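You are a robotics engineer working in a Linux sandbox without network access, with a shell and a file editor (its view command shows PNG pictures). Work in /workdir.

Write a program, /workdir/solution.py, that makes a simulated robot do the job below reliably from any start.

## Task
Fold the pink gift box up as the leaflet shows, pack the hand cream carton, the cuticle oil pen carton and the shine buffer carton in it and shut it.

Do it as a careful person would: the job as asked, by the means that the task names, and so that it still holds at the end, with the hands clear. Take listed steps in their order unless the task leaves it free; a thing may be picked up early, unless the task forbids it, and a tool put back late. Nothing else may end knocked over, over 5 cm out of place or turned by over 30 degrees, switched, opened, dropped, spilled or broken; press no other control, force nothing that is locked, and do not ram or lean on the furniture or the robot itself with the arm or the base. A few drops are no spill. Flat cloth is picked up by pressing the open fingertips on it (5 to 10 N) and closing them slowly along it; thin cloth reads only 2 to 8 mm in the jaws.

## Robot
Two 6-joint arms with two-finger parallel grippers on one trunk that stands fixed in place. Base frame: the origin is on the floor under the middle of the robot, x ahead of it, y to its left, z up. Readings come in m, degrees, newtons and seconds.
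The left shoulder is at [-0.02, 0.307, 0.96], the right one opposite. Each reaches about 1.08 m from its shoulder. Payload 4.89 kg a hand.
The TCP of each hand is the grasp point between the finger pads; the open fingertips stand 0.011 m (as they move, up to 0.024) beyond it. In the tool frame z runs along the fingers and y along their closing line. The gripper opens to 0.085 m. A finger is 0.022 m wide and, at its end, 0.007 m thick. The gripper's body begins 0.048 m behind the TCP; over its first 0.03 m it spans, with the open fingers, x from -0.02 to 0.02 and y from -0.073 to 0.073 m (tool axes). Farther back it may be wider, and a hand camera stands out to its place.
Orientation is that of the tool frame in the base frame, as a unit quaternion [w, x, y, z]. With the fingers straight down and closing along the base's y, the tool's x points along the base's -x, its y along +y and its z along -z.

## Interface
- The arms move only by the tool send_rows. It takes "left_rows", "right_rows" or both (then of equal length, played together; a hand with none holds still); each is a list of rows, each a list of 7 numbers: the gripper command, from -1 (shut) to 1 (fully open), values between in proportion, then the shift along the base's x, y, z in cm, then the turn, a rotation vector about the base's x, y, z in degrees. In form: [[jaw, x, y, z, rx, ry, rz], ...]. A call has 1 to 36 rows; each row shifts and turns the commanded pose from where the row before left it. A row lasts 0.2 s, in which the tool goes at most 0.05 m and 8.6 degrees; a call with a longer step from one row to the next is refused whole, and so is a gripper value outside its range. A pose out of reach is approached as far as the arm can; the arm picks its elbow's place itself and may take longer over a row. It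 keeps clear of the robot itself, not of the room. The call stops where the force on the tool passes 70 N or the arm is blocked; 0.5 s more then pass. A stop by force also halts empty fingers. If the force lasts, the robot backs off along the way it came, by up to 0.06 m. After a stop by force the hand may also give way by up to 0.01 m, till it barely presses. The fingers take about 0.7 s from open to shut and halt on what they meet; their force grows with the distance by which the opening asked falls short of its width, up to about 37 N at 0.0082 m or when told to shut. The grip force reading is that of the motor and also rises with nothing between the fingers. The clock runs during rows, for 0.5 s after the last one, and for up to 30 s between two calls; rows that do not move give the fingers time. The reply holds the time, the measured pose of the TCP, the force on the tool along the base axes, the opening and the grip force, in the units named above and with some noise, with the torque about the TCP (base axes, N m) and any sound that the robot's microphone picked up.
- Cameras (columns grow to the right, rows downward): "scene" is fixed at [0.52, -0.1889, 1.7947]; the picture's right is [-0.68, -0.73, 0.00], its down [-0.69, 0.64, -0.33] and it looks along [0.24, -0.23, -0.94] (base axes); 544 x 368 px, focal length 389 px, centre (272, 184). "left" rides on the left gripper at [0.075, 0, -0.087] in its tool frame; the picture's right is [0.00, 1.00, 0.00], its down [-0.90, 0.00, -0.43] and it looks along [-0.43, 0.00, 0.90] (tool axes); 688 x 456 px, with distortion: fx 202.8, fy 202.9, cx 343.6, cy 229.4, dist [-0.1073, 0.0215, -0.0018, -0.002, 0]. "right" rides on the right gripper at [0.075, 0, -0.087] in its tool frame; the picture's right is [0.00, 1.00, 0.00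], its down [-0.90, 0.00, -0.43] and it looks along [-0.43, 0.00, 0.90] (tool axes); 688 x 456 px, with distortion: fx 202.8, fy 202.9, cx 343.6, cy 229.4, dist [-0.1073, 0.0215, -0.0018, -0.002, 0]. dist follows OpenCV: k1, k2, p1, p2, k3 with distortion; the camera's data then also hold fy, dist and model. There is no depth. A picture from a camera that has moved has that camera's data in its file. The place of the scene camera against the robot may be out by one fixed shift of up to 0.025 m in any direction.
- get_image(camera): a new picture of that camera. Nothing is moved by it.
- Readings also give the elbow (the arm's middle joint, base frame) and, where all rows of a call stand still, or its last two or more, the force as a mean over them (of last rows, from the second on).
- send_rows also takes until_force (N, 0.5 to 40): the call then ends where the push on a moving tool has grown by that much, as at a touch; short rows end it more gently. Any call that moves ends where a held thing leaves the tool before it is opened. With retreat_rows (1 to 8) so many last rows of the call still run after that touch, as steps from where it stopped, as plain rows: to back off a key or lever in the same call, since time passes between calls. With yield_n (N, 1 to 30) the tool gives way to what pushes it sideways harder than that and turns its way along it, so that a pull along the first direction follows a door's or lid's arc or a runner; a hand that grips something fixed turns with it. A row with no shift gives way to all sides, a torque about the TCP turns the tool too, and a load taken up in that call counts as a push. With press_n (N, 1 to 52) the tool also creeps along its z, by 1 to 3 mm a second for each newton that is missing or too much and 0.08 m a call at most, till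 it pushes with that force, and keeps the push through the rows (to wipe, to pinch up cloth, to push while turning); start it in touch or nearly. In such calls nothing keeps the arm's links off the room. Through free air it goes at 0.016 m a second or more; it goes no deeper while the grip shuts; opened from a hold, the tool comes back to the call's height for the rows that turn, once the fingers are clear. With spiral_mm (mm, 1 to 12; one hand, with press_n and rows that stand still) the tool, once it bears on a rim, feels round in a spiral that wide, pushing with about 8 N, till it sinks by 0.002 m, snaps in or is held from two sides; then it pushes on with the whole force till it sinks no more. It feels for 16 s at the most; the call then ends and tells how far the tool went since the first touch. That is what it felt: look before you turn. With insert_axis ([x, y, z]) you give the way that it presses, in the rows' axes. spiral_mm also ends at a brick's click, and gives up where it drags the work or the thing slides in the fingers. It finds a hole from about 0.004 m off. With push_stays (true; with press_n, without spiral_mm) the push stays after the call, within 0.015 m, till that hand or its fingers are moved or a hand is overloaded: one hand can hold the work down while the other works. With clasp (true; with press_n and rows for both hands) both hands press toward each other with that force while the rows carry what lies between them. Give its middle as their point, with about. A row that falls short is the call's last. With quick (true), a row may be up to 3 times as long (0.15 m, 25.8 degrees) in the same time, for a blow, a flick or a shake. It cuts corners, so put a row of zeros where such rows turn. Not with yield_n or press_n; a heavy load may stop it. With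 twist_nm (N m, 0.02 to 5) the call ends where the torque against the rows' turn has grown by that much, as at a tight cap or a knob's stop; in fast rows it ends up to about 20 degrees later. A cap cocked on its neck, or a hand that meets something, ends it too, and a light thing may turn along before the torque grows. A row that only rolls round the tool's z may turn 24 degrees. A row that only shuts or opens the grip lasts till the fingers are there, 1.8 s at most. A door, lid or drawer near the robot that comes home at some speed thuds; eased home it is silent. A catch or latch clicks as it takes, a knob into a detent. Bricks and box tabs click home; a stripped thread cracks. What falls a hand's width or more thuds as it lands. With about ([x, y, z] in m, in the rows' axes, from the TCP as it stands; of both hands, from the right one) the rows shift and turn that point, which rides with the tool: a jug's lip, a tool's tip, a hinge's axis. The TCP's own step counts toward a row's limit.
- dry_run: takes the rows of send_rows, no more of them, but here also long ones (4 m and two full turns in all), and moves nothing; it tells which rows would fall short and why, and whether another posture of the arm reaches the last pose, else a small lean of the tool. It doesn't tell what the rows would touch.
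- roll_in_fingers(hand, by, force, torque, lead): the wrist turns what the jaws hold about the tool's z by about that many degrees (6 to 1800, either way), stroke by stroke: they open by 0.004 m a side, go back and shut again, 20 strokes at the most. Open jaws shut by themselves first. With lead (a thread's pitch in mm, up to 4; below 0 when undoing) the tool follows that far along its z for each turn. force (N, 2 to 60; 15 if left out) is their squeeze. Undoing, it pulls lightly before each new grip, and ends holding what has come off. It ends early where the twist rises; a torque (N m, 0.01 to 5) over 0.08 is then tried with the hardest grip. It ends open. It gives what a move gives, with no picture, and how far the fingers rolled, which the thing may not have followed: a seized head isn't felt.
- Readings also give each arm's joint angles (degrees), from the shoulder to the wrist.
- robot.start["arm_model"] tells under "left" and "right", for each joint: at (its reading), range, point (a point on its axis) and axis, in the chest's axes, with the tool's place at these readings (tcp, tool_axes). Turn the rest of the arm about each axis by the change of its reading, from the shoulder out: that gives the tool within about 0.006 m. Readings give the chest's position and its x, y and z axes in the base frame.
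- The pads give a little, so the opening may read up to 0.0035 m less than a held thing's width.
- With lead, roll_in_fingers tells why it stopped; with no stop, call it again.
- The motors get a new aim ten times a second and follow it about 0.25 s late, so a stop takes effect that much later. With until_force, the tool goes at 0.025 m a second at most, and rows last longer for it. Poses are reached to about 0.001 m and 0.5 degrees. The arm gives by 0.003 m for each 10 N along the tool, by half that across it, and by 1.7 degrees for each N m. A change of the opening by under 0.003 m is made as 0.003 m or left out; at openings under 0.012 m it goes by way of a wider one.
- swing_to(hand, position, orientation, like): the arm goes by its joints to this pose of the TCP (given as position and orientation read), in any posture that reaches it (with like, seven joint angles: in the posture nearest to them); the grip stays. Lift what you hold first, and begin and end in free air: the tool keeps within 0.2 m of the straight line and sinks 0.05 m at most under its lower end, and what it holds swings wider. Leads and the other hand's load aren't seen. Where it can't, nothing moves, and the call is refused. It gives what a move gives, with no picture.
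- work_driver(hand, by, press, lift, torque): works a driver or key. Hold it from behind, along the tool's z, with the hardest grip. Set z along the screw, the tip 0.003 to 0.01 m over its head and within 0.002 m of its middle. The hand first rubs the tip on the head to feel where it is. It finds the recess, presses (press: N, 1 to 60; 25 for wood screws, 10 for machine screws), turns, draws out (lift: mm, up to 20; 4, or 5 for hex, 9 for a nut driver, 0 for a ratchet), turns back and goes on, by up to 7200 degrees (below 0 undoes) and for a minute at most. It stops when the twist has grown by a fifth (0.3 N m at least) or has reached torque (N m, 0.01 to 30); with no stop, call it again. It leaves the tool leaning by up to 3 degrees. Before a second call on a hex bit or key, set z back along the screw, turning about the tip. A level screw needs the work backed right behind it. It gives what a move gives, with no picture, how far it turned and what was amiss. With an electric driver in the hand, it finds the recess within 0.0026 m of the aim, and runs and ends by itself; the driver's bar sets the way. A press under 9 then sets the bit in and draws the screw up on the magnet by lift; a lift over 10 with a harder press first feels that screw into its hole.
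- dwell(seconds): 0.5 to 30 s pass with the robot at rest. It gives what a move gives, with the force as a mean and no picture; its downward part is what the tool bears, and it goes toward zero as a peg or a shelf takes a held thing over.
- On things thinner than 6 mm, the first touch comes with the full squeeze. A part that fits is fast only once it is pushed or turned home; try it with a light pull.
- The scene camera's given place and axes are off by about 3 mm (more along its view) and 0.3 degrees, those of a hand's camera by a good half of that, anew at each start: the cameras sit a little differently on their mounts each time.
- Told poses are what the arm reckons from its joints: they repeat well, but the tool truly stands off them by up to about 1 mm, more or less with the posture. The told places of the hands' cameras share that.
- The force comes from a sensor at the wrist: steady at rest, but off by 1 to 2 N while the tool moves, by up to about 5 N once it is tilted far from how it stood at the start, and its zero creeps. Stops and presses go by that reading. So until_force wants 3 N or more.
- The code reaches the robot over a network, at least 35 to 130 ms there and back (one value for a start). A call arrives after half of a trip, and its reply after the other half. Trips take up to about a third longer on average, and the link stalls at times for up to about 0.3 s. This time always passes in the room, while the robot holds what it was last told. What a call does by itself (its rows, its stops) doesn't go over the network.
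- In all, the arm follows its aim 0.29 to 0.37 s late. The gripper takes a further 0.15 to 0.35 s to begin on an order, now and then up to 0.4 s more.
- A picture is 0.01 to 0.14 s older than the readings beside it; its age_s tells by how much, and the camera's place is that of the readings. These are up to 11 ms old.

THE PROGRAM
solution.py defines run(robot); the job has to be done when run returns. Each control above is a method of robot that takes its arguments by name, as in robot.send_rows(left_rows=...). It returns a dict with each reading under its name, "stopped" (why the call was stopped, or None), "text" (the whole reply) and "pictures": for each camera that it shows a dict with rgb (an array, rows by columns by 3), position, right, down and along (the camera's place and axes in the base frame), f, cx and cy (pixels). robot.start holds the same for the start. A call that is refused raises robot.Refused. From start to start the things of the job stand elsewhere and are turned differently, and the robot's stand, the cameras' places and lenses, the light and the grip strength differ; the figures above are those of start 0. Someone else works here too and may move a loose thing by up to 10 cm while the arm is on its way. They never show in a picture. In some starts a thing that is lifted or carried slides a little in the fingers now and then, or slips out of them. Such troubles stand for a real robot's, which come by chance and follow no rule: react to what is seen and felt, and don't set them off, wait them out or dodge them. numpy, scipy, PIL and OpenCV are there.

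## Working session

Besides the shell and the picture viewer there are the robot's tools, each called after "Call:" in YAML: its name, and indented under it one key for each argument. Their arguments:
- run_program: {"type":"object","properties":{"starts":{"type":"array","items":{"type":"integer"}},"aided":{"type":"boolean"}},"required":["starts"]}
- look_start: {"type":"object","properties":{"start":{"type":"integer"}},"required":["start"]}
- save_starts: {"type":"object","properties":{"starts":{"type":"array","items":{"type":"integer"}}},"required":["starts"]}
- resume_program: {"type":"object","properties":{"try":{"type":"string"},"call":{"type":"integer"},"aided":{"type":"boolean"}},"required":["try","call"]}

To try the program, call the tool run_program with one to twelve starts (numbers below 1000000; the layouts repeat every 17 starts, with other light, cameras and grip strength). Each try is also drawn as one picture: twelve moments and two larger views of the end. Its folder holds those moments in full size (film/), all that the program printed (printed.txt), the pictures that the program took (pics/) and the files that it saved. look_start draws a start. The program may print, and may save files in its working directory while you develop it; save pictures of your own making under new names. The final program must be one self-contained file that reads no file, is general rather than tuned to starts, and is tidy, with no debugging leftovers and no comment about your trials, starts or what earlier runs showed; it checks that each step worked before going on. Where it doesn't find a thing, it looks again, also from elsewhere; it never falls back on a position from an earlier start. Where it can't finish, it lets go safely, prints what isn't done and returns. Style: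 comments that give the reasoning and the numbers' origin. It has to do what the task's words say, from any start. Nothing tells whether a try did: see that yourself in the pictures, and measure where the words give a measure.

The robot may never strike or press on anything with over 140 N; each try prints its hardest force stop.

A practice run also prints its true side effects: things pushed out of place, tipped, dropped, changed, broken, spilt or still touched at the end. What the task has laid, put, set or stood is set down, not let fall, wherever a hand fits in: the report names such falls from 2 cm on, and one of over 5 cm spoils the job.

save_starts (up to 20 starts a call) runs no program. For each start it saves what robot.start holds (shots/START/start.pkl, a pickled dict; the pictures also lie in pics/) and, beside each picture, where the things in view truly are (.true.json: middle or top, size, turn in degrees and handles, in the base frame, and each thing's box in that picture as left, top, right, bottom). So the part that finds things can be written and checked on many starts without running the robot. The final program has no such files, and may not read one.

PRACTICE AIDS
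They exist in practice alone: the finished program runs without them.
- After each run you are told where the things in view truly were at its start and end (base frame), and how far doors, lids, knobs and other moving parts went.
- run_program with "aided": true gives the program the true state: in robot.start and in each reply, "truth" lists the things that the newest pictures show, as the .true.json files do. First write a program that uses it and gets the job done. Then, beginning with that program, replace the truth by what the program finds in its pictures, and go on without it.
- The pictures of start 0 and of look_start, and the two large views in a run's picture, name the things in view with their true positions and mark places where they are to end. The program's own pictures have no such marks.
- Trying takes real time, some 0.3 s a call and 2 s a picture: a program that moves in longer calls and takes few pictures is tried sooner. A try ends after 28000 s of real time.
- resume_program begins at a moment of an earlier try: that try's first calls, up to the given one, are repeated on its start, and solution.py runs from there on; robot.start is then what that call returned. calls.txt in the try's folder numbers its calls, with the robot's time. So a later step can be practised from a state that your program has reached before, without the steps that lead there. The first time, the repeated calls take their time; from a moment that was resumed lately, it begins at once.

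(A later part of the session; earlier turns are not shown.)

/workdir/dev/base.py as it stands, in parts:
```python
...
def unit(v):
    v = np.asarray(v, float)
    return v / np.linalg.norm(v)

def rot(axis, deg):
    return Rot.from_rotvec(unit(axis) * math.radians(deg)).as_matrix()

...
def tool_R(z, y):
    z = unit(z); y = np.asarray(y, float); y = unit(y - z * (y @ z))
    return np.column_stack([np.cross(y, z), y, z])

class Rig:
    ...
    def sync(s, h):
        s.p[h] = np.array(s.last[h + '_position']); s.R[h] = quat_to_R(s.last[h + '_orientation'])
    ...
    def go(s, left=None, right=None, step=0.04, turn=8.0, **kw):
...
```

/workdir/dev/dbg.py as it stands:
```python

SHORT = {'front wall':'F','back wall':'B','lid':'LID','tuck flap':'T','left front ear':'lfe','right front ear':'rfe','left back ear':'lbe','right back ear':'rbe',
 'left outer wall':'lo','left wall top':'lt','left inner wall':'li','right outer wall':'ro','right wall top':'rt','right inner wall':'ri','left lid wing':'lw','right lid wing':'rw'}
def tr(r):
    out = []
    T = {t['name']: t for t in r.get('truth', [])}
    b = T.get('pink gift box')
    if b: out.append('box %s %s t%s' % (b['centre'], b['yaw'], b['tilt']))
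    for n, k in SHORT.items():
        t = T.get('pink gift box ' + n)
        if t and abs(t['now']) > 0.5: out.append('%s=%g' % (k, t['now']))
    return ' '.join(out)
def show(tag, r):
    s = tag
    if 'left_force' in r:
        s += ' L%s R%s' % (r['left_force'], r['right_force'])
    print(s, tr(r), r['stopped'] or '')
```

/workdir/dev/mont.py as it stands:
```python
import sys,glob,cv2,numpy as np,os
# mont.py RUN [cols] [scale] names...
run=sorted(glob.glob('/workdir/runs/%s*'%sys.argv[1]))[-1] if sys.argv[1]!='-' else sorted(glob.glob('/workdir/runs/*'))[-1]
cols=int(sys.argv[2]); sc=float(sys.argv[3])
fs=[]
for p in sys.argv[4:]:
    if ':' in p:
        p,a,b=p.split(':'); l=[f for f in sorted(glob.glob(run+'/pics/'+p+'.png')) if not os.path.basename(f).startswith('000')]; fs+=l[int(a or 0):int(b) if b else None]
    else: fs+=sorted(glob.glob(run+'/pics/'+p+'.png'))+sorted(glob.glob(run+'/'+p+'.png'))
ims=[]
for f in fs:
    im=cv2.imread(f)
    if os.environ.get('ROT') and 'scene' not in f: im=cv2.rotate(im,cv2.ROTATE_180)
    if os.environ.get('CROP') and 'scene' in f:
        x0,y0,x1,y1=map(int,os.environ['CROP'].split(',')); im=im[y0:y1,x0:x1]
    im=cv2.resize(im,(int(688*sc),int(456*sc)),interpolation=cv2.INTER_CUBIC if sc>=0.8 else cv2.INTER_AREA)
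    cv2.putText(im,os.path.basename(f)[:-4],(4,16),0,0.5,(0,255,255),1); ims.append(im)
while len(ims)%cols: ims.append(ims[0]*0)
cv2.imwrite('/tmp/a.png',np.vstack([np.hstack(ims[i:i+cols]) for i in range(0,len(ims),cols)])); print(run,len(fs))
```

Call:
resume_program:
  try: "003_start2"
  call: 5
  aided: true

```text
start 2: the program ran to its end; ended at 47 s after 17 calls; force stops 0; side effects: gift is still touched; picture: runs/008_start2/film.png
truly, at the start (base frame, m): pink gift box middle [0.765, -0.3, 0.759], turned -90.0 degrees; hand cream carton middle [0.697, -0.027, 0.767], turned 90.0 degrees; pink gift box inside top [0.769, -0.3, 0.761], turned -90.0 degrees; cuticle oil pen carton middle [0.905, -0.545, 0.766], turned -176.0 degrees; shine buffer carton middle [0.868, -0.681, 0.766], turned 173.0 degrees; pink gift box right front ear middle [0.684, -0.407, 0.759], turned to -0.0 degrees (shut 90.0, open 0.0); pink gift box left front ear middle [0.684, -0.193, 0.759], turned to -0.0 degrees (shut 90.0, open 0.0); pink gift box left inner wall middle [0.765, -0.114, 0.759], turned to -0.0 degrees (shut 90.0, open 0.0); pink gift box left wall top middle [0.765, -0.147, 0.759], turned to -0.0 degrees (shut 90.0, open 0.0); pink gift box left outer wall middle [0.765, -0.181, 0.759], turned to 0.0 degrees (shut 90.0, open 0.0); pink gift box right inner wall middle [0.765, -0.486, 0.759], turned to -0.0 degrees (shut 90.0, open 0.0); pink gift box right wall top middle [0.765, -0.453, 0.759], turned to -0.0 degrees (shut 90.0, open 0.0); pink gift box front wall middle [0.683, -0.3, 0.759], turned to 0.0 degrees (shut 90.0, open 0.0); pink gift box right outer wall middle [0.765, -0.419, 0.759], turned to 0.0 degrees (shut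 90.0, open 0.0); pink gift box left back ear middle [0.846, -0.193, 0.759], turned to 0.0 degrees (shut 90.0, open 0.0)
truly, at the end (base frame, m): pink gift box middle [0.767, -0.302, 0.759], turned -90.0 degrees; hand cream carton middle [0.697, -0.027, 0.767], turned 90.0 degrees; pink gift box inside top [0.771, -0.302, 0.761], turned -90.0 degrees; cuticle oil pen carton middle [0.905, -0.545, 0.766], turned -176.0 degrees; shine buffer carton middle [0.868, -0.681, 0.766], turned 173.0 degrees; pink gift box left outer wall middle [0.767, -0.183, 0.759], turned to 0.1 degrees (shut 90.0, open 0.0); pink gift box front wall middle [0.685, -0.302, 0.759], turned to 0.0 degrees (shut 90.0, open 0.0); pink gift box left back ear middle [0.848, -0.194, 0.759], turned to 0.0 degrees (shut 90.0, open 0.0); pink gift box left wall top middle [0.767, -0.149, 0.759], turned to -0.0 degrees (shut 90.0, open 0.0); pink gift box left front ear middle [0.686, -0.194, 0.759], turned to 0.0 degrees (shut 90.0, open 0.0); gift board middle [0.845, -0.3, 0.754], turned -90.0 degrees; pink gift box back wall middle [0.849, -0.302, 0.759], turned to 0.0 degrees (shut 90.0, open 0.0); pink gift box left inner wall middle [0.767, -0.116, 0.76], turned to -0.0 degrees (shut 90.0, open 0.0); pink gift box left lid wing middle [0.93, -0.202, 0.759], turned to 0.0 degrees (shut 90.0, open 0.0); pink gift box right front ear middle [0.687, -0.409, 0.759], turned to 0.0 degrees (shut 90.0, open 0.0); pink gift box lid middle [0.93, -0.302, 0.759], turned to -0.0 degrees (shut 90.0, open 0.0)
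truly, parts that move: pink gift box right front ear turns from 90 (shut) to 0 (open) degrees: -0 at the start, -0 to -0 on the way, 0 at the end; pink gift box left front ear turns from 90 (shut) to 0 (open) degrees: -0 at the start, -0 to -0 on the way, 0 at the end; pink gift box left inner wall turns from 90 (shut) to 0 (open) degrees: -0 at the start, -0 to -0 on the way, -0 at the end; pink gift box left wall top turns from 90 (shut) to 0 (open) degrees: -0 at the start, -0 to -0 on the way, -0 at the end; pink gift box left outer wall turns from 90 (shut) to 0 (open) degrees: 0 at the start, 0 to 0.1 on the way, 0.1 at the end; pink gift box right inner wall turns from 90 (shut) to 0 (open) degrees: -0 at the start, -0 to -0 on the way, -0 at the end; pink gift box right wall top turns from 90 (shut) to 0 (open) degrees: -0 at the start, -0 to -0 on the way, -0 at the end; pink gift box front wall turns from 90 (shut) to 0 (open) degrees: 0 at the start, 0 to 8.3 on the way, 0 at the end
zero [ 0.  -0.5  0.5] F [0.3, 0.1, 0.1] [0.765, -0.3] -90.0 t0
STOPPED stopped in row 8 (right hand): the force on the tool changed by as much as was asked; the commanded pose now lies on the row's line, as far along as the tool got
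   tip [ 0.6488 -0.2648  0.758 ]
 in [ 4.1 -0.5 -0.6] F [-11.8, -0.9, 3.9] [0.765, -0.301] -90.0 t0
 arc4 [3.5 0.  1. ] F [-8.8, -0.9, -0.1] [0.766, -0.301] -90.0 t0 F=1.7
 arc8 [3.5 0.2 2.2] F [-9.3, -0.7, -0.8] [0.766, -0.301] -90.0 t0 F=4.4
 arc12 [3.5 0.2 2. ] F [-8.3, -0.6, -1.7] [0.766, -0.301] -90.0 t0 F=8.3
 arc16 [-0.1 -0.5  0. ] F [0.2, -0.1, -0.5] [0.767, -0.301] -90.0 t0
 arc20 [-0.1  0.2  0.2] F [0.1, -0.2, -0.1] [0.767, -0.301] -90.0 t0
 arc25 [ 0.3 -0.3  0.1] F [0.1, 0.4, -0.1] [0.767, -0.301] -90.0 t0
 arc30 [ 0.2 -0.1  0.6] F [0.2, 0.1, 0.0] [0.767, -0.301] -90.0 t0
 arc40 [-0.2 -0.4  0.3] F [0.3, -0.2, -0.3] [0.767, -0.302] -90.0 t0
 arc50 [ 0.1 -0.4  0.1] F [-0.1, 0.0, -0.3] [0.767, -0.302] -90.0 t0
```

```bash
cd /workdir; cat > dev/e8.py <<'EOF'
def run(robot):
    g = Rig(robot)
    def st(tag, r, h='right'): print(tag, 'F', np.round(r[h + '_force'] - F0, 1), tr(r)[4:].replace(', 0.759', ''))
    F0 = np.zeros(3)
    RD = tool_R([0.5, 0, -0.87], [0, 1, 0])
    off = RD @ [0.011, 0, 0.011]
    r = g.go(right=[([0.95, -0.3, 0.9], RD), (np.array([1.04, -0.3, 0.80]) - off, RD), (np.array([1.04, -0.3, 0.765]) - off, RD)])
    r = g.go(right=[(g.p['right'] + [0, 0, -0.02], None)], step=0.002, until_force=3); print(g.p['right'] + off)
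    r = g.go(right=[(g.p['right'] + [0, 0, 0.0005], None), (g.p['right'] + [-0.09, 0, 0.0005], None)], step=0.005); st('drag', r)
    g.go(right=[(g.p['right'] + [0.005, 0, 0], None), (g.p['right'] + [0, 0, 0.1], None), ([0.72, -0.3, 0.92], tool_R([0, 0, -1], [0, 1, 0]))])
    r = robot.get_image(camera='right')
    b = [t for t in r['truth'] if t['name'] == 'pink gift box'][0]['centre']
    if b[0] > 0.695: return
    zl = unit([0.1, -0.6, -0.8]); RL = tool_R(zl, [0, -1, 0.5])
    tipL = np.array([b[0] + 0.02, -0.27, 0.761])
    RR = tool_R([0.87, 0, -0.5], [0.5, 0, 0.87])
    if RR[1, 0] > 0: RR = RR @ rot([0, 0, 1], 180)
    H = np.array([b[0] - 0.0515, -0.33, 0.7595])
    def at(d, back=0.0, rad=0.052):
        a = math.radians(d); e = np.array([-math.cos(a), 0, math.sin(a)]); n = np.array([math.sin(a), 0, math.cos(a)])
        return H + e * rad - n * (0.006 + back) - RR[:, 2] * 0.024
    g.go(right=[([0.5, -0.33, 0.87], RR, 0.0), (at(0, 0.003) - [0.04, 0, 0], None)])
    r = g.go(right=[(at(0, 0.003), None)], step=0.003, until_force=4)
    g.go(left=[(tipL - zl * 0.024 + [0, 0, 0.12], RL, 0.0), (tipL - zl * 0.024 + [0, 0, 0.008], RL, 0.0)])
    r = robot.send_rows(left_rows=[[-1, 0, 0, 0, 0, 0, 0]] * 14, press_n=20, push_stays=True); g.last = r; g.sync('left')
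    robot.get_image(camera='right'); robot.get_image(camera='left')
    r = robot.dwell(seconds=1); st('zero', r); F0 = np.array(r['right_force'])
    cur = -3
    def to(d):
        nonlocal cur
        n = max(1, int(abs(d - cur) / 5))
        r = g.go(right=[(at(x), None) for x in np.linspace(cur, d, n + 1)[1:]] + [(None, None, None, 5)]); cur = d
        st('to %d' % d, r); return r['stopped']
    for d in (5, 10, 15, 20, 30, 45, 35, 20, 5, 45, 60, 75, 90, 75, 60, 30, 90, 110, 125, 110, 90, 60, 30):
        if to(d): break
        if d in (45, 125): robot.get_image(camera='right')
    for i in range(2): st('wait', robot.dwell(seconds=20))
    robot.get_image(camera='right'); robot.get_image(camera='left')
EOF
cat dev/base.py dev/dbg.py dev/e8.py > solution.py
```

```text
(no output)
```

Call:
run_program:
  starts: [2]
  aided: true

```text
start 2: the program ran to its end; ended at 14 s after 5 calls; force stops 0; side effects: none; picture: runs/009_start2/film.png
truly, at the start (base frame, m): pink gift box middle [0.765, -0.3, 0.759], turned -90.0 degrees; hand cream carton middle [0.697, -0.027, 0.767], turned 90.0 degrees; pink gift box inside top [0.769, -0.3, 0.761], turned -90.0 degrees; cuticle oil pen carton middle [0.905, -0.545, 0.766], turned -176.0 degrees; shine buffer carton middle [0.868, -0.681, 0.766], turned 173.0 degrees; pink gift box right front ear middle [0.684, -0.407, 0.759], turned to -0.0 degrees (shut 90.0, open 0.0); pink gift box left front ear middle [0.684, -0.193, 0.759], turned to -0.0 degrees (shut 90.0, open 0.0); pink gift box left inner wall middle [0.765, -0.114, 0.759], turned to -0.0 degrees (shut 90.0, open 0.0); pink gift box left wall top middle [0.765, -0.147, 0.759], turned to -0.0 degrees (shut 90.0, open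 0.0); pink gift box left outer wall middle [0.765, -0.181, 0.759], turned to 0.0 degrees (shut 90.0, open 0.0); pink gift box right inner wall middle [0.765, -0.486, 0.759], turned to -0.0 degrees (shut 90.0, open 0.0); pink gift box right wall top middle [0.765, -0.453, 0.759], turned to -0.0 degrees (shut 90.0, open 0.0); pink gift box front wall middle [0.683, -0.3, 0.759], turned to 0.0 degrees (shut 90.0, open 0.0); pink gift box right outer wall middle [0.765, -0.419, 0.759], turned to 0.0 degrees (shut 90.0, open 0.0); pink gift box left back ear middle [0.846, -0.193, 0.759], turned to 0.0 degrees (shut 90.0, open 0.0)
truly, at the end (base frame, m): pink gift box middle [0.748, -0.3, 0.759], turned -90.0 degrees; hand cream carton middle [0.697, -0.027, 0.767], turned 90.0 degrees; pink gift box inside top [0.752, -0.3, 0.761], turned -90.0 degrees; cuticle oil pen carton middle [0.905, -0.545, 0.766], turned -176.0 degrees; shine buffer carton middle [0.868, -0.681, 0.766], turned 173.0 degrees; pink gift box front wall middle [0.666, -0.3, 0.759], turned to 0.0 degrees (shut 90.0, open 0.0); pink gift box back wall middle [0.83, -0.3, 0.759], turned to -0.0 degrees (shut 90.0, open 0.0); pink gift box right front ear middle [0.668, -0.407, 0.759], turned to 0.0 degrees (shut 90.0, open 0.0); pink gift box left front ear middle [0.668, -0.192, 0.759], turned to 0.0 degrees (shut 90.0, open 0.0); pink gift box right outer wall middle [0.748, -0.419, 0.759], turned to 0.0 degrees (shut 90.0, open 0.0); pink gift box left outer wall middle [0.748, -0.181, 0.759], turned to 0.0 degrees (shut 90.0, open 0.0); gift board middle [0.845, -0.3, 0.754], turned -90.0 degrees; pink gift box right back ear middle [0.829, -0.407, 0.76], turned to 0.0 degrees (shut 90.0,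 open 0.0); pink gift box left back ear middle [0.829, -0.192, 0.76], turned to 0.0 degrees (shut 90.0, open 0.0); pink gift box right wall top middle [0.748, -0.453, 0.759], turned to 0.0 degrees (shut 90.0, open 0.0); pink gift box left wall top middle [0.748, -0.147, 0.759], turned to 0.0 degrees (shut 90.0, open 0.0)
truly, parts that move: pink gift box right front ear turns from 90 (shut) to 0 (open) degrees: -0 at the start, -0 to -0 on the way, 0 at the end; pink gift box left front ear turns from 90 (shut) to 0 (open) degrees: -0 at the start, -0 to -0 on the way, 0 at the end; pink gift box left inner wall turns from 90 (shut) to 0 (open) degrees: -0 at the start, -0 to -0 on the way, -0 at the end; pink gift box left wall top turns from 90 (shut) to 0 (open) degrees: -0 at the start, -0 to -0 on the way, 0 at the end; pink gift box left outer wall turns from 90 (shut) to 0 (open) degrees: 0 at the start, 0 to 0 on the way, 0 at the end; pink gift box right inner wall turns from 90 (shut) to 0 (open) degrees: -0 at the start, -0 to -0 on the way, -0 at the end; pink gift box right wall top turns from 90 (shut) to 0 (open) degrees: -0 at the start, -0 to -0 on the way, 0 at the end; pink gift box front wall turns from 90 (shut) to 0 (open) degrees: 0 at the start, 0 to 0 on the way, 0 at the end
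STOPPED stopped in row 7 (right hand): the force on the tool changed by as much as was asked; the commanded pose now lies on the row's line, as far along as the tool got
[ 1.04024397 -0.2997      0.75848172]
drag F [ 3.7 -1.5  6.1] [0.748, -0.3] -90.0 t0
```

```bash
cd /workdir; python3 -c "
import cv2,numpy as np,glob,pickle
a=cv2.imread(sorted(glob.glob('runs/009*/pics/*right.png'))[-1])
b=cv2.imread('runs/005_start2/pics/038_right.png')
c=pickle.load(open('shots/14/start.pkl','rb'))['pictures']['scene']['rgb'][:,:,::-1]
d=pickle.load(open('shots/3/start.pkl','rb'))['pictures']['right']['rgb'][:,:,::-1]
f=lambda im:cv2.resize(im,None,fx=2,fy=2,interpolation=cv2.INTER_CUBIC)
cv2.imwrite('/tmp/a.png',np.vstack([f(a[100:300]),f(b[160:290]),f(d[170:290]),cv2.resize(c[230:330,100:444],None,fx=4,fy=4,interpolation=cv2.INTER_CUBIC)]))
"
```

```text
(no output)
```

View /tmp/a.png

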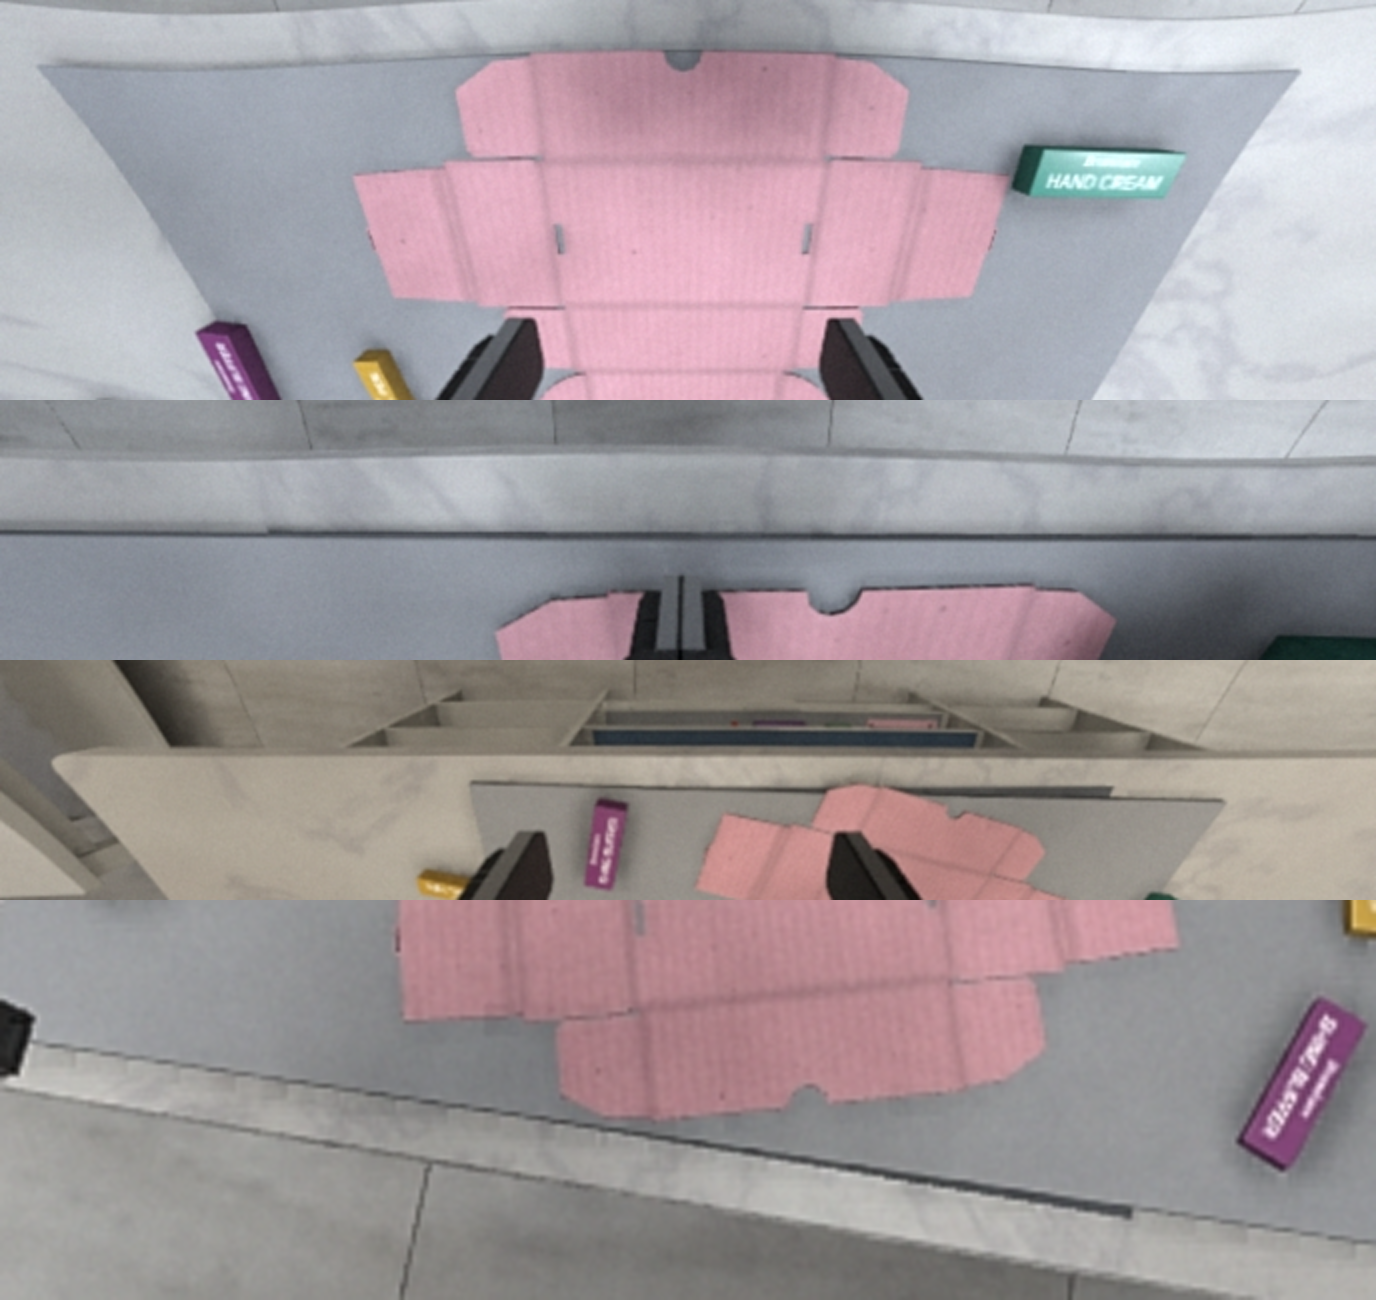

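```bash
cd /workdir; cat >> dev/dbg.py <<'EOF'
def ang(r, n):
    return [t for t in r['truth'] if t['name'] == 'pink gift box ' + n][0]['now']
def true_frame(r):
    b = [t for t in r['truth'] if t['name'] == 'pink gift box'][0]
    return np.array([b['centre'][0], b['centre'][1], 0.7595]), rot([0, 0, 1], b['yaw'])
EOF
cat > dev/e9.py <<'EOF'
def run(robot):
    g = Rig(robot)
    def st(tag, r, h='right'): print(tag, 'F', np.round(r[h + '_force'] - F0, 1), tr(r)[4:].replace(', 0.759', ''))
    F0 = np.zeros(3)
    RD = tool_R([0, 0, -1], [0, 1, 0])
    r = g.go(right=[([0.82, -0.48, 0.9], RD, 0), ([0.82, -0.48, 0.79], RD), ([0.82, -0.48, 0.7826], RD)])
    r = g.go(right=[([0.775, -0.48, 0.7826], RD)], step=0.004); st('drag', r)
    g.go(right=[(g.p['right'] + [0.005, 0, 0], None), (g.p['right'] + [0, 0, 0.1], None), ([0.72, -0.3, 0.92], None)])
    r = robot.get_image(camera='right')
    c, B = true_frame(r)
    U, V, Z = B.T
    H = c + U * 0.05 - V * 0.0515
    print('edge x', (H - V * 0.06)[0])
    if (H - V * 0.06)[0] > 0.629: return
    zl = unit([0.1, -0.6, -0.8]); RL = tool_R(zl, [0, -1, 0.5])
    tipL = c + V * 0.01 + [0, 0, 0.0015]
    RR = tool_R(V - Z, -V)
    off = RR @ [0, 0.025, 0.021]
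    def at(d, rad=0.054):
        a = math.radians(d); e = -V * math.cos(a) + Z * math.sin(a); n = V * math.sin(a) + Z * math.cos(a)
        return H + e * rad - n * 0.0015 - off
    g.go(right=[([0.55, -0.35, 0.87], RR, 0.05), (at(0, 0.072) + [0, 0, 0.01], None)])
    r = g.go(right=[(at(0, 0.072) - [0, 0, 0.01], None)], step=0.001, until_force=3); print(g.p['right'] + off)
    r = g.go(right=[(g.p['right'] + [0, 0, 0.0005], None)])
    g.go(left=[(tipL - zl * 0.024 + [0, 0, 0.12], RL, 0.0), (tipL - zl * 0.024 + [0, 0, 0.008], RL, 0.0)])
    r = robot.send_rows(left_rows=[[-1, 0, 0, 0, 0, 0, 0]] * 14, press_n=25, push_stays=True); g.last = r; g.sync('left')
    robot.get_image(camera='right'); robot.get_image(camera='left')
    r = robot.dwell(seconds=1); st('zero', r); F0 = np.array(r['right_force'])
    r = g.go(right=[(g.p['right'] + V * 0.016, None)], step=0.002); st('in', r)
    cur = -1
    def to(d):
        nonlocal cur
        n = max(1, int(abs(d - cur) / 4))
        r = g.go(right=[(at(x, 0.054 if x < 10 else 0.05), None) for x in np.linspace(cur, d, n + 1)[1:]] + [(None, None, None, 5)]); cur = d
        st('to %d' % d, r); return r['stopped']
    for d in (5, 10, 15, 20, 30, 45, 35, 20, 10, 45, 60, 75, 90, 75, 60, 45, 90, 110, 125, 110, 90, 60):
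        if to(d): break
        if d in (45, 125): robot.get_image(camera='right')
    for i in range(2): st('wait', robot.dwell(seconds=20))
    robot.get_image(camera='right'); robot.get_image(camera='left')
EOF
cat dev/base.py dev/dbg.py dev/e9.py > solution.py
```

```text
(no output)
```

Call:
resume_program:
  try: "009_start2"
  call: 5
  aided: true

```text
start 2: the program ran to its end; ended at 142 s after 43 calls; force stops 0; side effects: gift is still touched; picture: runs/010_start2/film.png
truly, at the start (base frame, m): pink gift box middle [0.765, -0.3, 0.759], turned -90.0 degrees; hand cream carton middle [0.697, -0.027, 0.767], turned 90.0 degrees; pink gift box inside top [0.769, -0.3, 0.761], turned -90.0 degrees; cuticle oil pen carton middle [0.905, -0.545, 0.766], turned -176.0 degrees; shine buffer carton middle [0.868, -0.681, 0.766], turned 173.0 degrees; pink gift box right front ear middle [0.684, -0.407, 0.759], turned to -0.0 degrees (shut 90.0, open 0.0); pink gift box left front ear middle [0.684, -0.193, 0.759], turned to -0.0 degrees (shut 90.0, open 0.0); pink gift box left inner wall middle [0.765, -0.114, 0.759], turned to -0.0 degrees (shut 90.0, open 0.0); pink gift box left wall top middle [0.765, -0.147, 0.759], turned to -0.0 degrees (shut 90.0, open 0.0); pink gift box left outer wall middle [0.765, -0.181, 0.759], turned to 0.0 degrees (shut 90.0, open 0.0); pink gift box right inner wall middle [0.765, -0.486, 0.759], turned to -0.0 degrees (shut 90.0, open 0.0); pink gift box right wall top middle [0.765, -0.453, 0.759], turned to -0.0 degrees (shut 90.0, open 0.0); pink gift box front wall middle [0.683, -0.3, 0.759], turned to 0.0 degrees (shut 90.0, open 0.0); pink gift box right outer wall middle [0.765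, -0.419, 0.759], turned to 0.0 degrees (shut 90.0, open 0.0); pink gift box left back ear middle [0.846, -0.193, 0.759], turned to 0.0 degrees (shut 90.0, open 0.0)
truly, at the end (base frame, m): pink gift box middle [0.735, -0.3, 0.759], turned -95.0 degrees; pink gift box inside top [0.739, -0.3, 0.761], turned -95.0 degrees; cuticle oil pen carton middle [0.905, -0.546, 0.766], turned -176.0 degrees; shine buffer carton middle [0.869, -0.682, 0.766], turned 173.0 degrees; pink gift box front wall middle [0.671, -0.294, 0.787], turned to 64.5 degrees (shut 90.0, open 0.0); pink gift box back wall middle [0.817, -0.308, 0.759], turned to 0.0 degrees (shut 90.0, open 0.0); pink gift box right front ear middle [0.662, -0.401, 0.786], turned to 0.0 degrees (shut 90.0, open 0.0); gift board middle [0.845, -0.301, 0.754], turned -90.0 degrees; pink gift box left outer wall middle [0.746, -0.182, 0.759], turned to 0.0 degrees (shut 90.0, open 0.0); pink gift box right outer wall middle [0.724, -0.419, 0.759], turned to 0.0 degrees (shut 90.0, open 0.0); pink gift box left back ear middle [0.826, -0.201, 0.759], turned to 0.0 degrees (shut 90.0, open 0.0); pink gift box right back ear middle [0.806, -0.415, 0.759], turned to 0.0 degrees (shut 90.0, open 0.0); pink gift box left front ear middle [0.682, -0.187, 0.786], turned to 0.0 degrees (shut 90.0, open 0.0); pink gift box right wall top middle [0.721, -0.452, 0.759], turned to -0.0 degrees (shut 90.0, open 0.0); pink gift box lid middle [0.897, -0.315, 0.759], turned to -0.0 degrees (shut 90.0, open 0.0); pink gift box left wall top middle [0.75, -0.148, 0.759], turned to -0.0 degrees (shut 90.0, open 0.0)
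truly, parts that move: pink gift box right front ear turns from 90 (shut) to 0 (open) degrees: -0 at the start, -0 to -0 on the way, 0 at the end; pink gift box left front ear turns from 90 (shut) to 0 (open) degrees: -0 at the start, -0 to -0 on the way, 0 at the end; pink gift box left inner wall turns from 90 (shut) to 0 (open) degrees: -0 at the start, -0 to -0 on the way, -0 at the end; pink gift box left wall top turns from 90 (shut) to 0 (open) degrees: -0 at the start, -0 to -0 on the way, -0 at the end; pink gift box left outer wall turns from 90 (shut) to 0 (open) degrees: 0 at the start, 0 to 0 on the way, 0 at the end; pink gift box right inner wall turns from 90 (shut) to 0 (open) degrees: -0 at the start, -0 to -0 on the way, 0 at the end; pink gift box right wall top turns from 90 (shut) to 0 (open) degrees: -0 at the start, -0 to -0 on the way, -0 at the end; pink gift box front wall turns from 90 (shut) to 0 (open) degrees: 0 at the start, 0 to 121.2 on the way, 64.5 at the end
drag F [ 0.4 -0.3  0.2] [0.734, -0.297] -96.0 t0
edge x 0.6178843855030548
STOPPED stopped in row 19 (right hand): the force on the tool changed by as much as was asked; the commanded pose now lies on the row's line, as far along as the tool got
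[ 0.60528707 -0.33490435  0.75117309]
zero F [-0.7 -3.   1.9] [0.734, -0.297] -96.0 t0
in F [-3.5  1.1  6.3] [0.734, -0.297] -96.0 t0
to 5 F [-2.4 -1.8 -2.1] [0.734, -0.297] -96.0 t0 F=8.5
to 10 F [-5.  -0.7 -1.9] [0.735, -0.297] -95.0 t0 F=12.6
to 15 F [-6.8 -2.1 -2.5] [0.735, -0.298] -95.0 t0 F=16.8
to 20 F [-4.1 -2.3 -2.5] [0.735, -0.298] -95.0 t0 F=20.8
to 30 F [-4.5 -1.7 -2.2] [0.735, -0.298] -95.0 t0 F=29.3
to 45 F [-1.9  0.5 -2.7] [0.735, -0.298] -95.0 t0 F=42.7
to 35 F [-0.9 -0.7 -1.4] [0.735, -0.298] -95.0 t0 F=34.9
to 20 F [ 0.1  0.  -0.2] [0.735, -0.298] -95.0 t0 F=23.2
to 10 F [-0.1  0.2  0.1] [0.735, -0.298] -95.0 t0 F=19.5
to 45 F [-2.1  2.2 -2.9] [0.735, -0.298] -95.0 t0 F=43.7
to 60 F [-3.4  2.  -2.1] [0.735, -0.298] -95.0 t0 F=56.7
to 75 F [-3.9  0.3 -0.2] [0.735, -0.298] -95.0 t0 F=71.1
to 90 F [-3.4  1.6  1.7] [0.735, -0.299] -95.0 t0 F=85.4
to 75 F [-2.  -0.5  0.9] [0.735, -0.299] -95.0 t0 F=71.5
to 60 F [-1.1  0.5  0.2] [0.735, -0.299] -95.0 t0 F=57.2
to 45 F [0.8 0.3 0.6] [0.735, -0.299] -95.0 t0 F=44.2
to 90 F [-3.1  0.7  1.4] [0.735, -0.299] -95.0 t0 F=85.9
to 110 F [-2.6  1.   2.1] [0.735, -0.299] -95.0 t0 F=106.1
to 125 F [-2.1  1.5  2.5] [0.735, -0.299] -95.0 t0 F=121.2
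to 110 F [-1.4  0.4  0.1] [0.735, -0.299] -95.0 t0 F=106.5
to 90 F [-0.7  0.3  0.1] [0.735, -0.299] -95.0 t0 F=86.5
to 60 F [0.3 0.  0.4] [0.735, -0.299] -95.0 t0 F=64.5
wait F [-0.1  0.1 -0.1] [0.735, -0.3] -95.0 t0 F=64.5
wait F [-0.1  0.2  0.2] [0.735, -0.3] -95.0 t0 F=64.5
```

```bash
cd /workdir
cat > dev/e10.py <<'EOF'
def run(robot):
    g = Rig(robot)
    def st(tag, r, h='right'): print(tag, 'F', np.round(r[h + '_force'] - F0, 1), tr(r)[4:].replace(', 0.759', ''))
    F0 = np.zeros(3)
    r = robot.get_image(camera='right')
    c, B = true_frame(r)
    U, V, Z = B.T
    g.go(right=[(g.p['right'] - V * 0.02 + Z * 0.02, None, 0)])
    g.go(left=[(g.p['left'] + Z * 0.008, None), (g.p['left'] + Z * 0.008 + V * 0.028 - U * 0.03, None)])
    r = robot.send_rows(left_rows=[[-1, 0, 0, 0, 0, 0, 0]] * 14, press_n=20, push_stays=True); g.last = r; g.sync('left')
    H = c + U * 0.055 - V * 0.0515
    RR = tool_R(V - 1.5 * Z, -V)
    off = RR @ [0, 0, 0.0241]
    def at(d, rad=0.05):
        a = math.radians(d); e = -V * math.cos(a) + Z * math.sin(a); n = V * math.sin(a) + Z * math.cos(a)
        zt, yt = RR[:, 2], RR[:, 1]
        return H + e * rad - n * (0.0015 + 0.005 * abs(n @ yt)) - off
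    g.go(right=[(at(50), RR)])
    r = robot.dwell(seconds=1); st('zero', r); F0 = np.array(r['right_force'])
    robot.get_image(camera='right')
    cur = 50
    def to(d):
        nonlocal cur
        n = max(1, int(abs(d - cur) / 5))
        r = g.go(right=[(at(x), None) for x in np.linspace(cur, d, n + 1)[1:]] + [(None, None, None, 4)]); cur = d
        st('to %d' % d, r); return r['stopped'] or np.linalg.norm(r['right_force'] - F0) > 15
    for d in (121, 55, 121, 55, 135, 60, 150, 65, 160, 165, 70, 170, 175, 180, 70):
        if to(d): to(60); break
        if d in (160,): robot.get_image(camera='right')
    robot.get_image(camera='right'); robot.get_image(camera='left')
    g.go(right=[(g.p['right'] + Z * 0.15, None)])
    g.go(left=[(g.p['left'] + Z * 0.15, None), ([0.65, 0.05, 1.0], tool_R([0, -1, 0], [1, 0, 0]))])
    RD = tool_R([-0.2, 0, -1], [0, 1, 0])
    for p in ([0.78, -0.3, 0.93], [0.88, -0.32, 0.87], [0.76, -0.45, 0.85]):
        g.go(right=[(p, RD, 0.085)]); robot.get_image(camera='right')
    g.go(right=[([0.65, -0.2, 0.92], tool_R([0, 0, -1], [1, 0, 0]))]); robot.get_image(camera='left')
    g.go(right=[(None, None, 0), (None, None, 0, 5)]); robot.get_image(camera='left')
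    r = g.go(right=[(None, tool_R([0, 0, -1], [0, 1, 0]))]); robot.get_image(camera='left')
    print(r['right_position'], r['right_orientation'])
EOF
cat dev/base.py dev/dbg.py dev/e10.py > solution.py
```

```text
(no output)
```

Call:
resume_program:
  try: "010_start2"
  call: 39
  aided: true

```text
start 2: the program ran to its end; ended at 187 s after 39 calls; force stops 0; side effects: none; picture: runs/011_start2/film.png
truly, at the start (base frame, m): pink gift box middle [0.765, -0.3, 0.759], turned -90.0 degrees; hand cream carton middle [0.697, -0.027, 0.767], turned 90.0 degrees; pink gift box inside top [0.769, -0.3, 0.761], turned -90.0 degrees; cuticle oil pen carton middle [0.905, -0.545, 0.766], turned -176.0 degrees; shine buffer carton middle [0.868, -0.681, 0.766], turned 173.0 degrees; pink gift box right front ear middle [0.684, -0.407, 0.759], turned to -0.0 degrees (shut 90.0, open 0.0); pink gift box left front ear middle [0.684, -0.193, 0.759], turned to -0.0 degrees (shut 90.0, open 0.0); pink gift box left inner wall middle [0.765, -0.114, 0.759], turned to -0.0 degrees (shut 90.0, open 0.0); pink gift box left wall top middle [0.765, -0.147, 0.759], turned to -0.0 degrees (shut 90.0, open 0.0); pink gift box left outer wall middle [0.765, -0.181, 0.759], turned to 0.0 degrees (shut 90.0, open 0.0); pink gift box right inner wall middle [0.765, -0.486, 0.759], turned to -0.0 degrees (shut 90.0, open 0.0); pink gift box right wall top middle [0.765, -0.453, 0.759], turned to -0.0 degrees (shut 90.0, open 0.0); pink gift box front wall middle [0.683, -0.3, 0.759], turned to 0.0 degrees (shut 90.0, open 0.0); pink gift box right outer wall middle [0.765, -0.419, 0.759], turned to 0.0 degrees (shut 90.0, open 0.0); pink gift box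 left back ear middle [0.846, -0.193, 0.759], turned to 0.0 degrees (shut 90.0, open 0.0)
truly, at the end (base frame, m): pink gift box middle [0.737, -0.3, 0.759], turned -95.0 degrees; hand cream carton middle [0.698, -0.027, 0.767], turned 91.0 degrees; pink gift box inside top [0.741, -0.3, 0.761], turned -95.0 degrees; cuticle oil pen carton middle [0.906, -0.546, 0.766], turned -176.0 degrees; shine buffer carton middle [0.869, -0.682, 0.766], turned 173.0 degrees; pink gift box left front ear middle [0.675, -0.186, 0.779], turned to 0.0 degrees (shut 90.0, open 0.0); pink gift box front wall middle [0.664, -0.293, 0.78], turned to 42.7 degrees (shut 90.0, open 0.0); pink gift box left outer wall middle [0.749, -0.181, 0.759], turned to 0.0 degrees (shut 90.0, open 0.0); pink gift box left wall top middle [0.752, -0.148, 0.759], turned to -0.0 degrees (shut 90.0, open 0.0); pink gift box left inner wall middle [0.755, -0.115, 0.759], turned to 0.0 degrees (shut 90.0, open 0.0); pink gift box left back ear middle [0.828, -0.201, 0.76], turned to 0.0 degrees (shut 90.0, open 0.0); pink gift box right front ear middle [0.655, -0.4, 0.779], turned to 0.0 degrees (shut 90.0, open 0.0); pink gift box back wall middle [0.819, -0.308, 0.759], turned to 0.0 degrees (shut 90.0, open 0.0); gift board middle [0.846, -0.301, 0.754], turned -90.0 degrees; pink gift box right outer wall middle [0.726, -0.418, 0.759], turned to 0.0 degrees (shut 90.0, open 0.0); pink gift box left lid wing middle [0.909, -0.217, 0.76], turned to 0.0 degrees (shut 90.0, open 0.0)
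truly, parts that move: pink gift box right front ear turns from 90 (shut) to 0 (open) degrees: -0 at the start, -0 to -0 on the way, 0 at the end; pink gift box left front ear turns from 90 (shut) to 0 (open) degrees: -0 at the start, -0 to -0 on the way, 0 at the end; pink gift box left inner wall turns from 90 (shut) to 0 (open) degrees: -0 at the start, -0 to -0 on the way, 0 at the end; pink gift box left wall top turns from 90 (shut) to 0 (open) degrees: -0 at the start, -0 to -0 on the way, -0 at the end; pink gift box left outer wall turns from 90 (shut) to 0 (open) degrees: 0 at the start, 0 to 0 on the way, 0 at the end; pink gift box right inner wall turns from 90 (shut) to 0 (open) degrees: -0 at the start, -0 to -0 on the way, 0 at the end; pink gift box right wall top turns from 90 (shut) to 0 (open) degrees: -0 at the start, -0 to -0 on the way, -0 at the end; pink gift box front wall turns from 90 (shut) to 0 (open) degrees: 0 at the start, 0 to 106.1 on the way, 42.7 at the end
zero F [ 0.7 -1.6  2.4] [0.736, -0.299] -95.0 t0 F=31.9
to 121 F [-1.2 -0.1 -0.9] [0.736, -0.299] -95.0 t0 F=42.7
to 55 F [-0.3 -0.9 -0.2] [0.736, -0.299] -95.0 t0 F=35.6
to 121 F [-1.1 -0.7 -0.3] [0.736, -0.299] -95.0 t0 F=42.7
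to 55 F [-0.6  0.  -0.4] [0.736, -0.299] -95.0 t0 F=35.1
to 135 F [-1.5 -0.7 -0.6] [0.736, -0.299] -95.0 t0 F=42.7
to 60 F [-0.4 -1.  -0.5] [0.737, -0.299] -95.0 t0 F=39.5
to 150 F [-1.1 -0.4 -0.7] [0.737, -0.3] -95.0 t0 F=42.7
to 65 F [-0.6 -0.5 -0.8] [0.737, -0.3] -95.0 t0 F=42.7
to 160 F [-1.1 -0.5 -0.6] [0.737, -0.3] -95.0 t0 F=42.7
to 165 F [-1.2 -0.4 -0.4] [0.737, -0.3] -95.0 t0 F=42.7
to 70 F [-0.7 -0.4 -0.6] [0.737, -0.3] -95.0 t0 F=42.7
to 170 F [-0.8 -0.5 -0.8] [0.737, -0.3] -95.0 t0 F=42.7
to 175 F [-0.6 -0.7 -0.3] [0.737, -0.3] -95.0 t0 F=41.8
to 180 F [-1.8 -1.3  2.8] [0.737, -0.3] -95.0 t0 F=38.5
to 70 F [-0.7 -0.6 -1.2] [0.737, -0.3] -95.0 t0 F=42.7
[0.6503, -0.2015, 0.9179] [0.001, 0.0, 1.0, -0.002]
```

```bash
cd /workdir; python3 - <<'EOF'
s=open('dev/e10.py').read()
s=s.replace("g.go(right=[(g.p['right'] - V * 0.02 + Z * 0.02, None, 0)])","g.go(right=[(g.p['right'] - V * 0.045 + Z * 0.03, None)]); g.go(right=[(None, None, 0, 5), (g.p['right'] - Z * 0.035, None)])")
s=s[:s.index("    g.go(right=[(g.p['right'] + Z * 0.15")]
open('dev/e11.py','w').write(s)
EOF
cat dev/base.py dev/dbg.py dev/e11.py > solution.py; python3 dev/mont.py 011 3 0.75 '*:-6:'
```

```text
/workdir/runs/011_start2 6
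```

View /tmp/a.png

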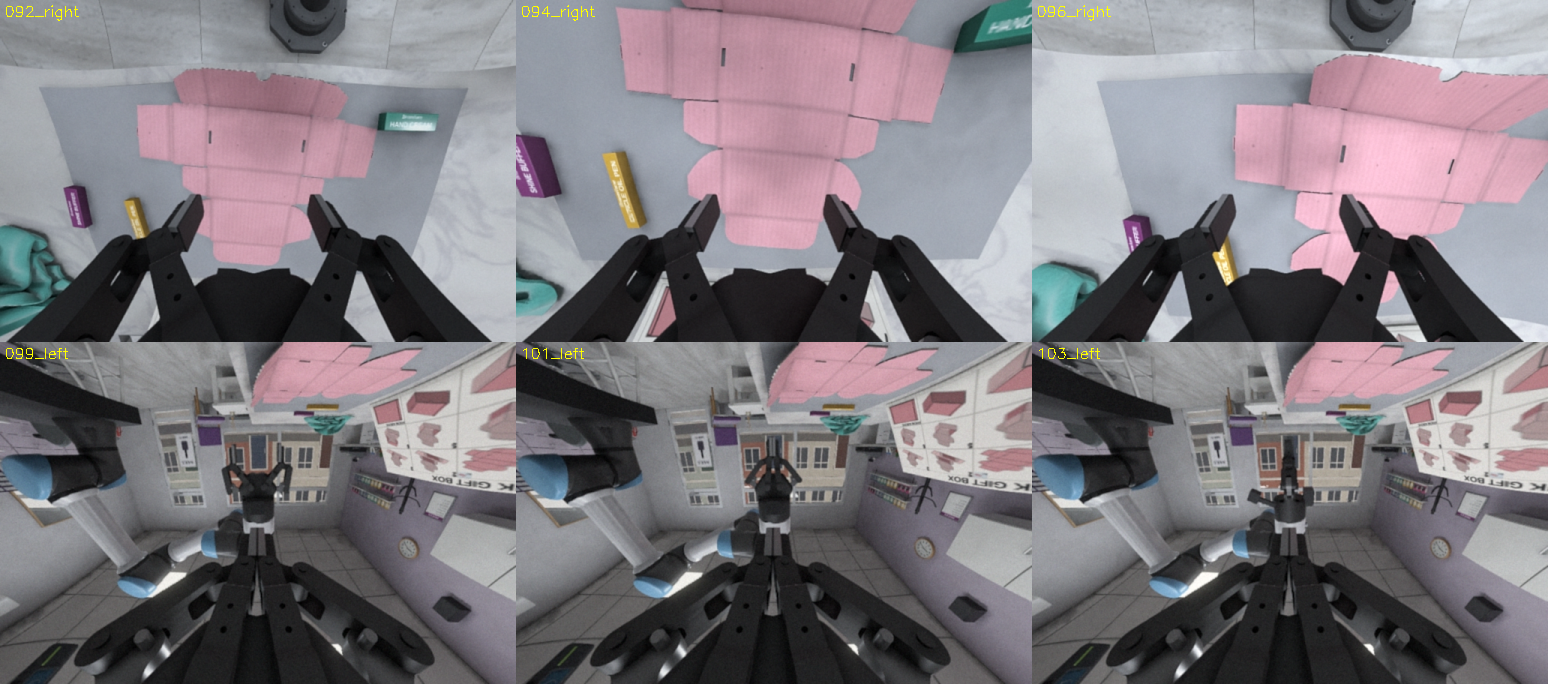

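Call:
resume_program:
  try: "010_start2"
  call: 43
  aided: true

```text
start 2: the program ran to its end; ended at 172 s after 25 calls; force stops 0; side effects: gift is still touched; picture: runs/012_start2/film.png
truly, at the start (base frame, m): pink gift box middle [0.765, -0.3, 0.759], turned -90.0 degrees; hand cream carton middle [0.697, -0.027, 0.767], turned 90.0 degrees; pink gift box inside top [0.769, -0.3, 0.761], turned -90.0 degrees; cuticle oil pen carton middle [0.905, -0.545, 0.766], turned -176.0 degrees; shine buffer carton middle [0.868, -0.681, 0.766], turned 173.0 degrees; pink gift box right front ear middle [0.684, -0.407, 0.759], turned to -0.0 degrees (shut 90.0, open 0.0); pink gift box left front ear middle [0.684, -0.193, 0.759], turned to -0.0 degrees (shut 90.0, open 0.0); pink gift box left inner wall middle [0.765, -0.114, 0.759], turned to -0.0 degrees (shut 90.0, open 0.0); pink gift box left wall top middle [0.765, -0.147, 0.759], turned to -0.0 degrees (shut 90.0, open 0.0); pink gift box left outer wall middle [0.765, -0.181, 0.759], turned to 0.0 degrees (shut 90.0, open 0.0); pink gift box right inner wall middle [0.765, -0.486, 0.759], turned to -0.0 degrees (shut 90.0, open 0.0); pink gift box right wall top middle [0.765, -0.453, 0.759], turned to -0.0 degrees (shut 90.0, open 0.0); pink gift box front wall middle [0.683, -0.3, 0.759], turned to 0.0 degrees (shut 90.0, open 0.0); pink gift box right outer wall middle [0.765, -0.419, 0.759], turned to 0.0 degrees (shut 90.0, open 0.0); pink gift box left back ear middle [0.846, -0.193, 0.759], turned to 0.0 degrees (shut 90.0, open 0.0)
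truly, at the end (base frame, m): pink gift box middle [0.739, -0.3, 0.759], turned -95.0 degrees; hand cream carton middle [0.698, -0.027, 0.767], turned 91.0 degrees; pink gift box inside top [0.743, -0.301, 0.761], turned -95.0 degrees; cuticle oil pen carton middle [0.906, -0.546, 0.766], turned -176.0 degrees; shine buffer carton middle [0.869, -0.682, 0.766], turned 173.0 degrees; pink gift box back wall middle [0.821, -0.308, 0.759], turned to 0.0 degrees (shut 90.0, open 0.0); pink gift box right front ear middle [0.666, -0.396, 0.789], turned to -40.2 degrees (shut 90.0, open 0.0); gift board middle [0.846, -0.301, 0.754], turned -90.0 degrees; pink gift box front wall middle [0.69, -0.296, 0.79], turned to 94.3 degrees (shut 90.0, open 0.0); pink gift box left back ear middle [0.829, -0.2, 0.759], turned to 0.0 degrees (shut 90.0, open 0.0); pink gift box left outer wall middle [0.75, -0.182, 0.759], turned to 0.0 degrees (shut 90.0, open 0.0); pink gift box left front ear middle [0.684, -0.193, 0.789], turned to -40.2 degrees (shut 90.0, open 0.0); pink gift box lid middle [0.901, -0.315, 0.759], turned to -0.0 degrees (shut 90.0, open 0.0); pink gift box right outer wall middle [0.728, -0.419, 0.759], turned to 0.0 degrees (shut 90.0, open 0.0); pink gift box left wall top middle [0.753, -0.148, 0.759], turned to -0.0 degrees (shut 90.0, open 0.0); pink gift box right back ear middle [0.809, -0.414, 0.759], turned to 0.0 degrees (shut 90.0, open 0.0)
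truly, parts that move: pink gift box right front ear turns from 90 (shut) to 0 (open) degrees: -0 at the start, -77.4 to -0 on the way, -40.2 at the end; pink gift box left front ear turns from 90 (shut) to 0 (open) degrees: -0 at the start, -77.4 to -0 on the way, -40.2 at the end; pink gift box left inner wall turns from 90 (shut) to 0 (open) degrees: -0 at the start, -0 to -0 on the way, -0 at the end; pink gift box left wall top turns from 90 (shut) to 0 (open) degrees: -0 at the start, -0 to -0 on the way, -0 at the end; pink gift box left outer wall turns from 90 (shut) to 0 (open) degrees: 0 at the start, 0 to 0 on the way, 0 at the end; pink gift box right inner wall turns from 90 (shut) to 0 (open) degrees: -0 at the start, -0 to -0 on the way, -0 at the end; pink gift box right wall top turns from 90 (shut) to 0 (open) degrees: -0 at the start, -0 to -0 on the way, -0 at the end; pink gift box front wall turns from 90 (shut) to 0 (open) degrees: 0 at the start, 0 to 161 on the way, 94.3 at the end
zero F [-0.3 -2.1  1.9] [0.736, -0.299] -95.0 t0 F=64.2
to 121 F [-2.9 -0.7  0.1] [0.736, -0.299] -95.0 t0 F=118.3
to 55 F [-5.1 -0.3  8.2] [0.737, -0.3] -95.0 t0 F=58.8
to 121 F [-2.6 -1.1  0. ] [0.737, -0.3] -95.0 t0 F=117.7
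to 55 F [-4.3 -0.6  7.6] [0.737, -0.3] -95.0 t0 F=58.1
to 135 F [-1.8 -1.1  1.5] [0.737, -0.3] -95.0 t0 F=131.8
to 60 F [-3.7 -0.2  6.4] [0.737, -0.3] -95.0 t0 F=62.6
to 150 F [-6.4  0.7  8.1] [0.738, -0.3] -95.0 t0 F=144 lfe=-20.3 rfe=-20.3
to 65 F [ 0.  -0.3  0. ] [0.738, -0.3] -95.0 t0 F=79.3 lfe=-6.1 rfe=-6.1
to 160 F [-6.  -1.1 11.6] [0.738, -0.3] -95.0 t0 F=150.6 lfe=-41.4 rfe=-41.4
to 165 F [-2.8  0.4  8.2] [0.738, -0.3] -95.0 t0 F=157.8 lfe=-66.8 rfe=-66.8
to 70 F [ 0.5  0.1 -0.4] [0.738, -0.3] -95.0 t0 F=89.2 lfe=-31.5 rfe=-31.5
to 170 F [-4.9 -1.8 13.3] [0.739, -0.3] -95.0 t0 F=159.9 lfe=-73.9 rfe=-73.9
to 175 F [-7.2 -0.4 18.8] [0.739, -0.3] -95.0 t0 F=161 lfe=-77.4 rfe=-77.4
to 60 F [ 0.4 -0.1 -0.3] [0.739, -0.3] -95.0 t0 F=94.3 lfe=-40.2 rfe=-40.2
```

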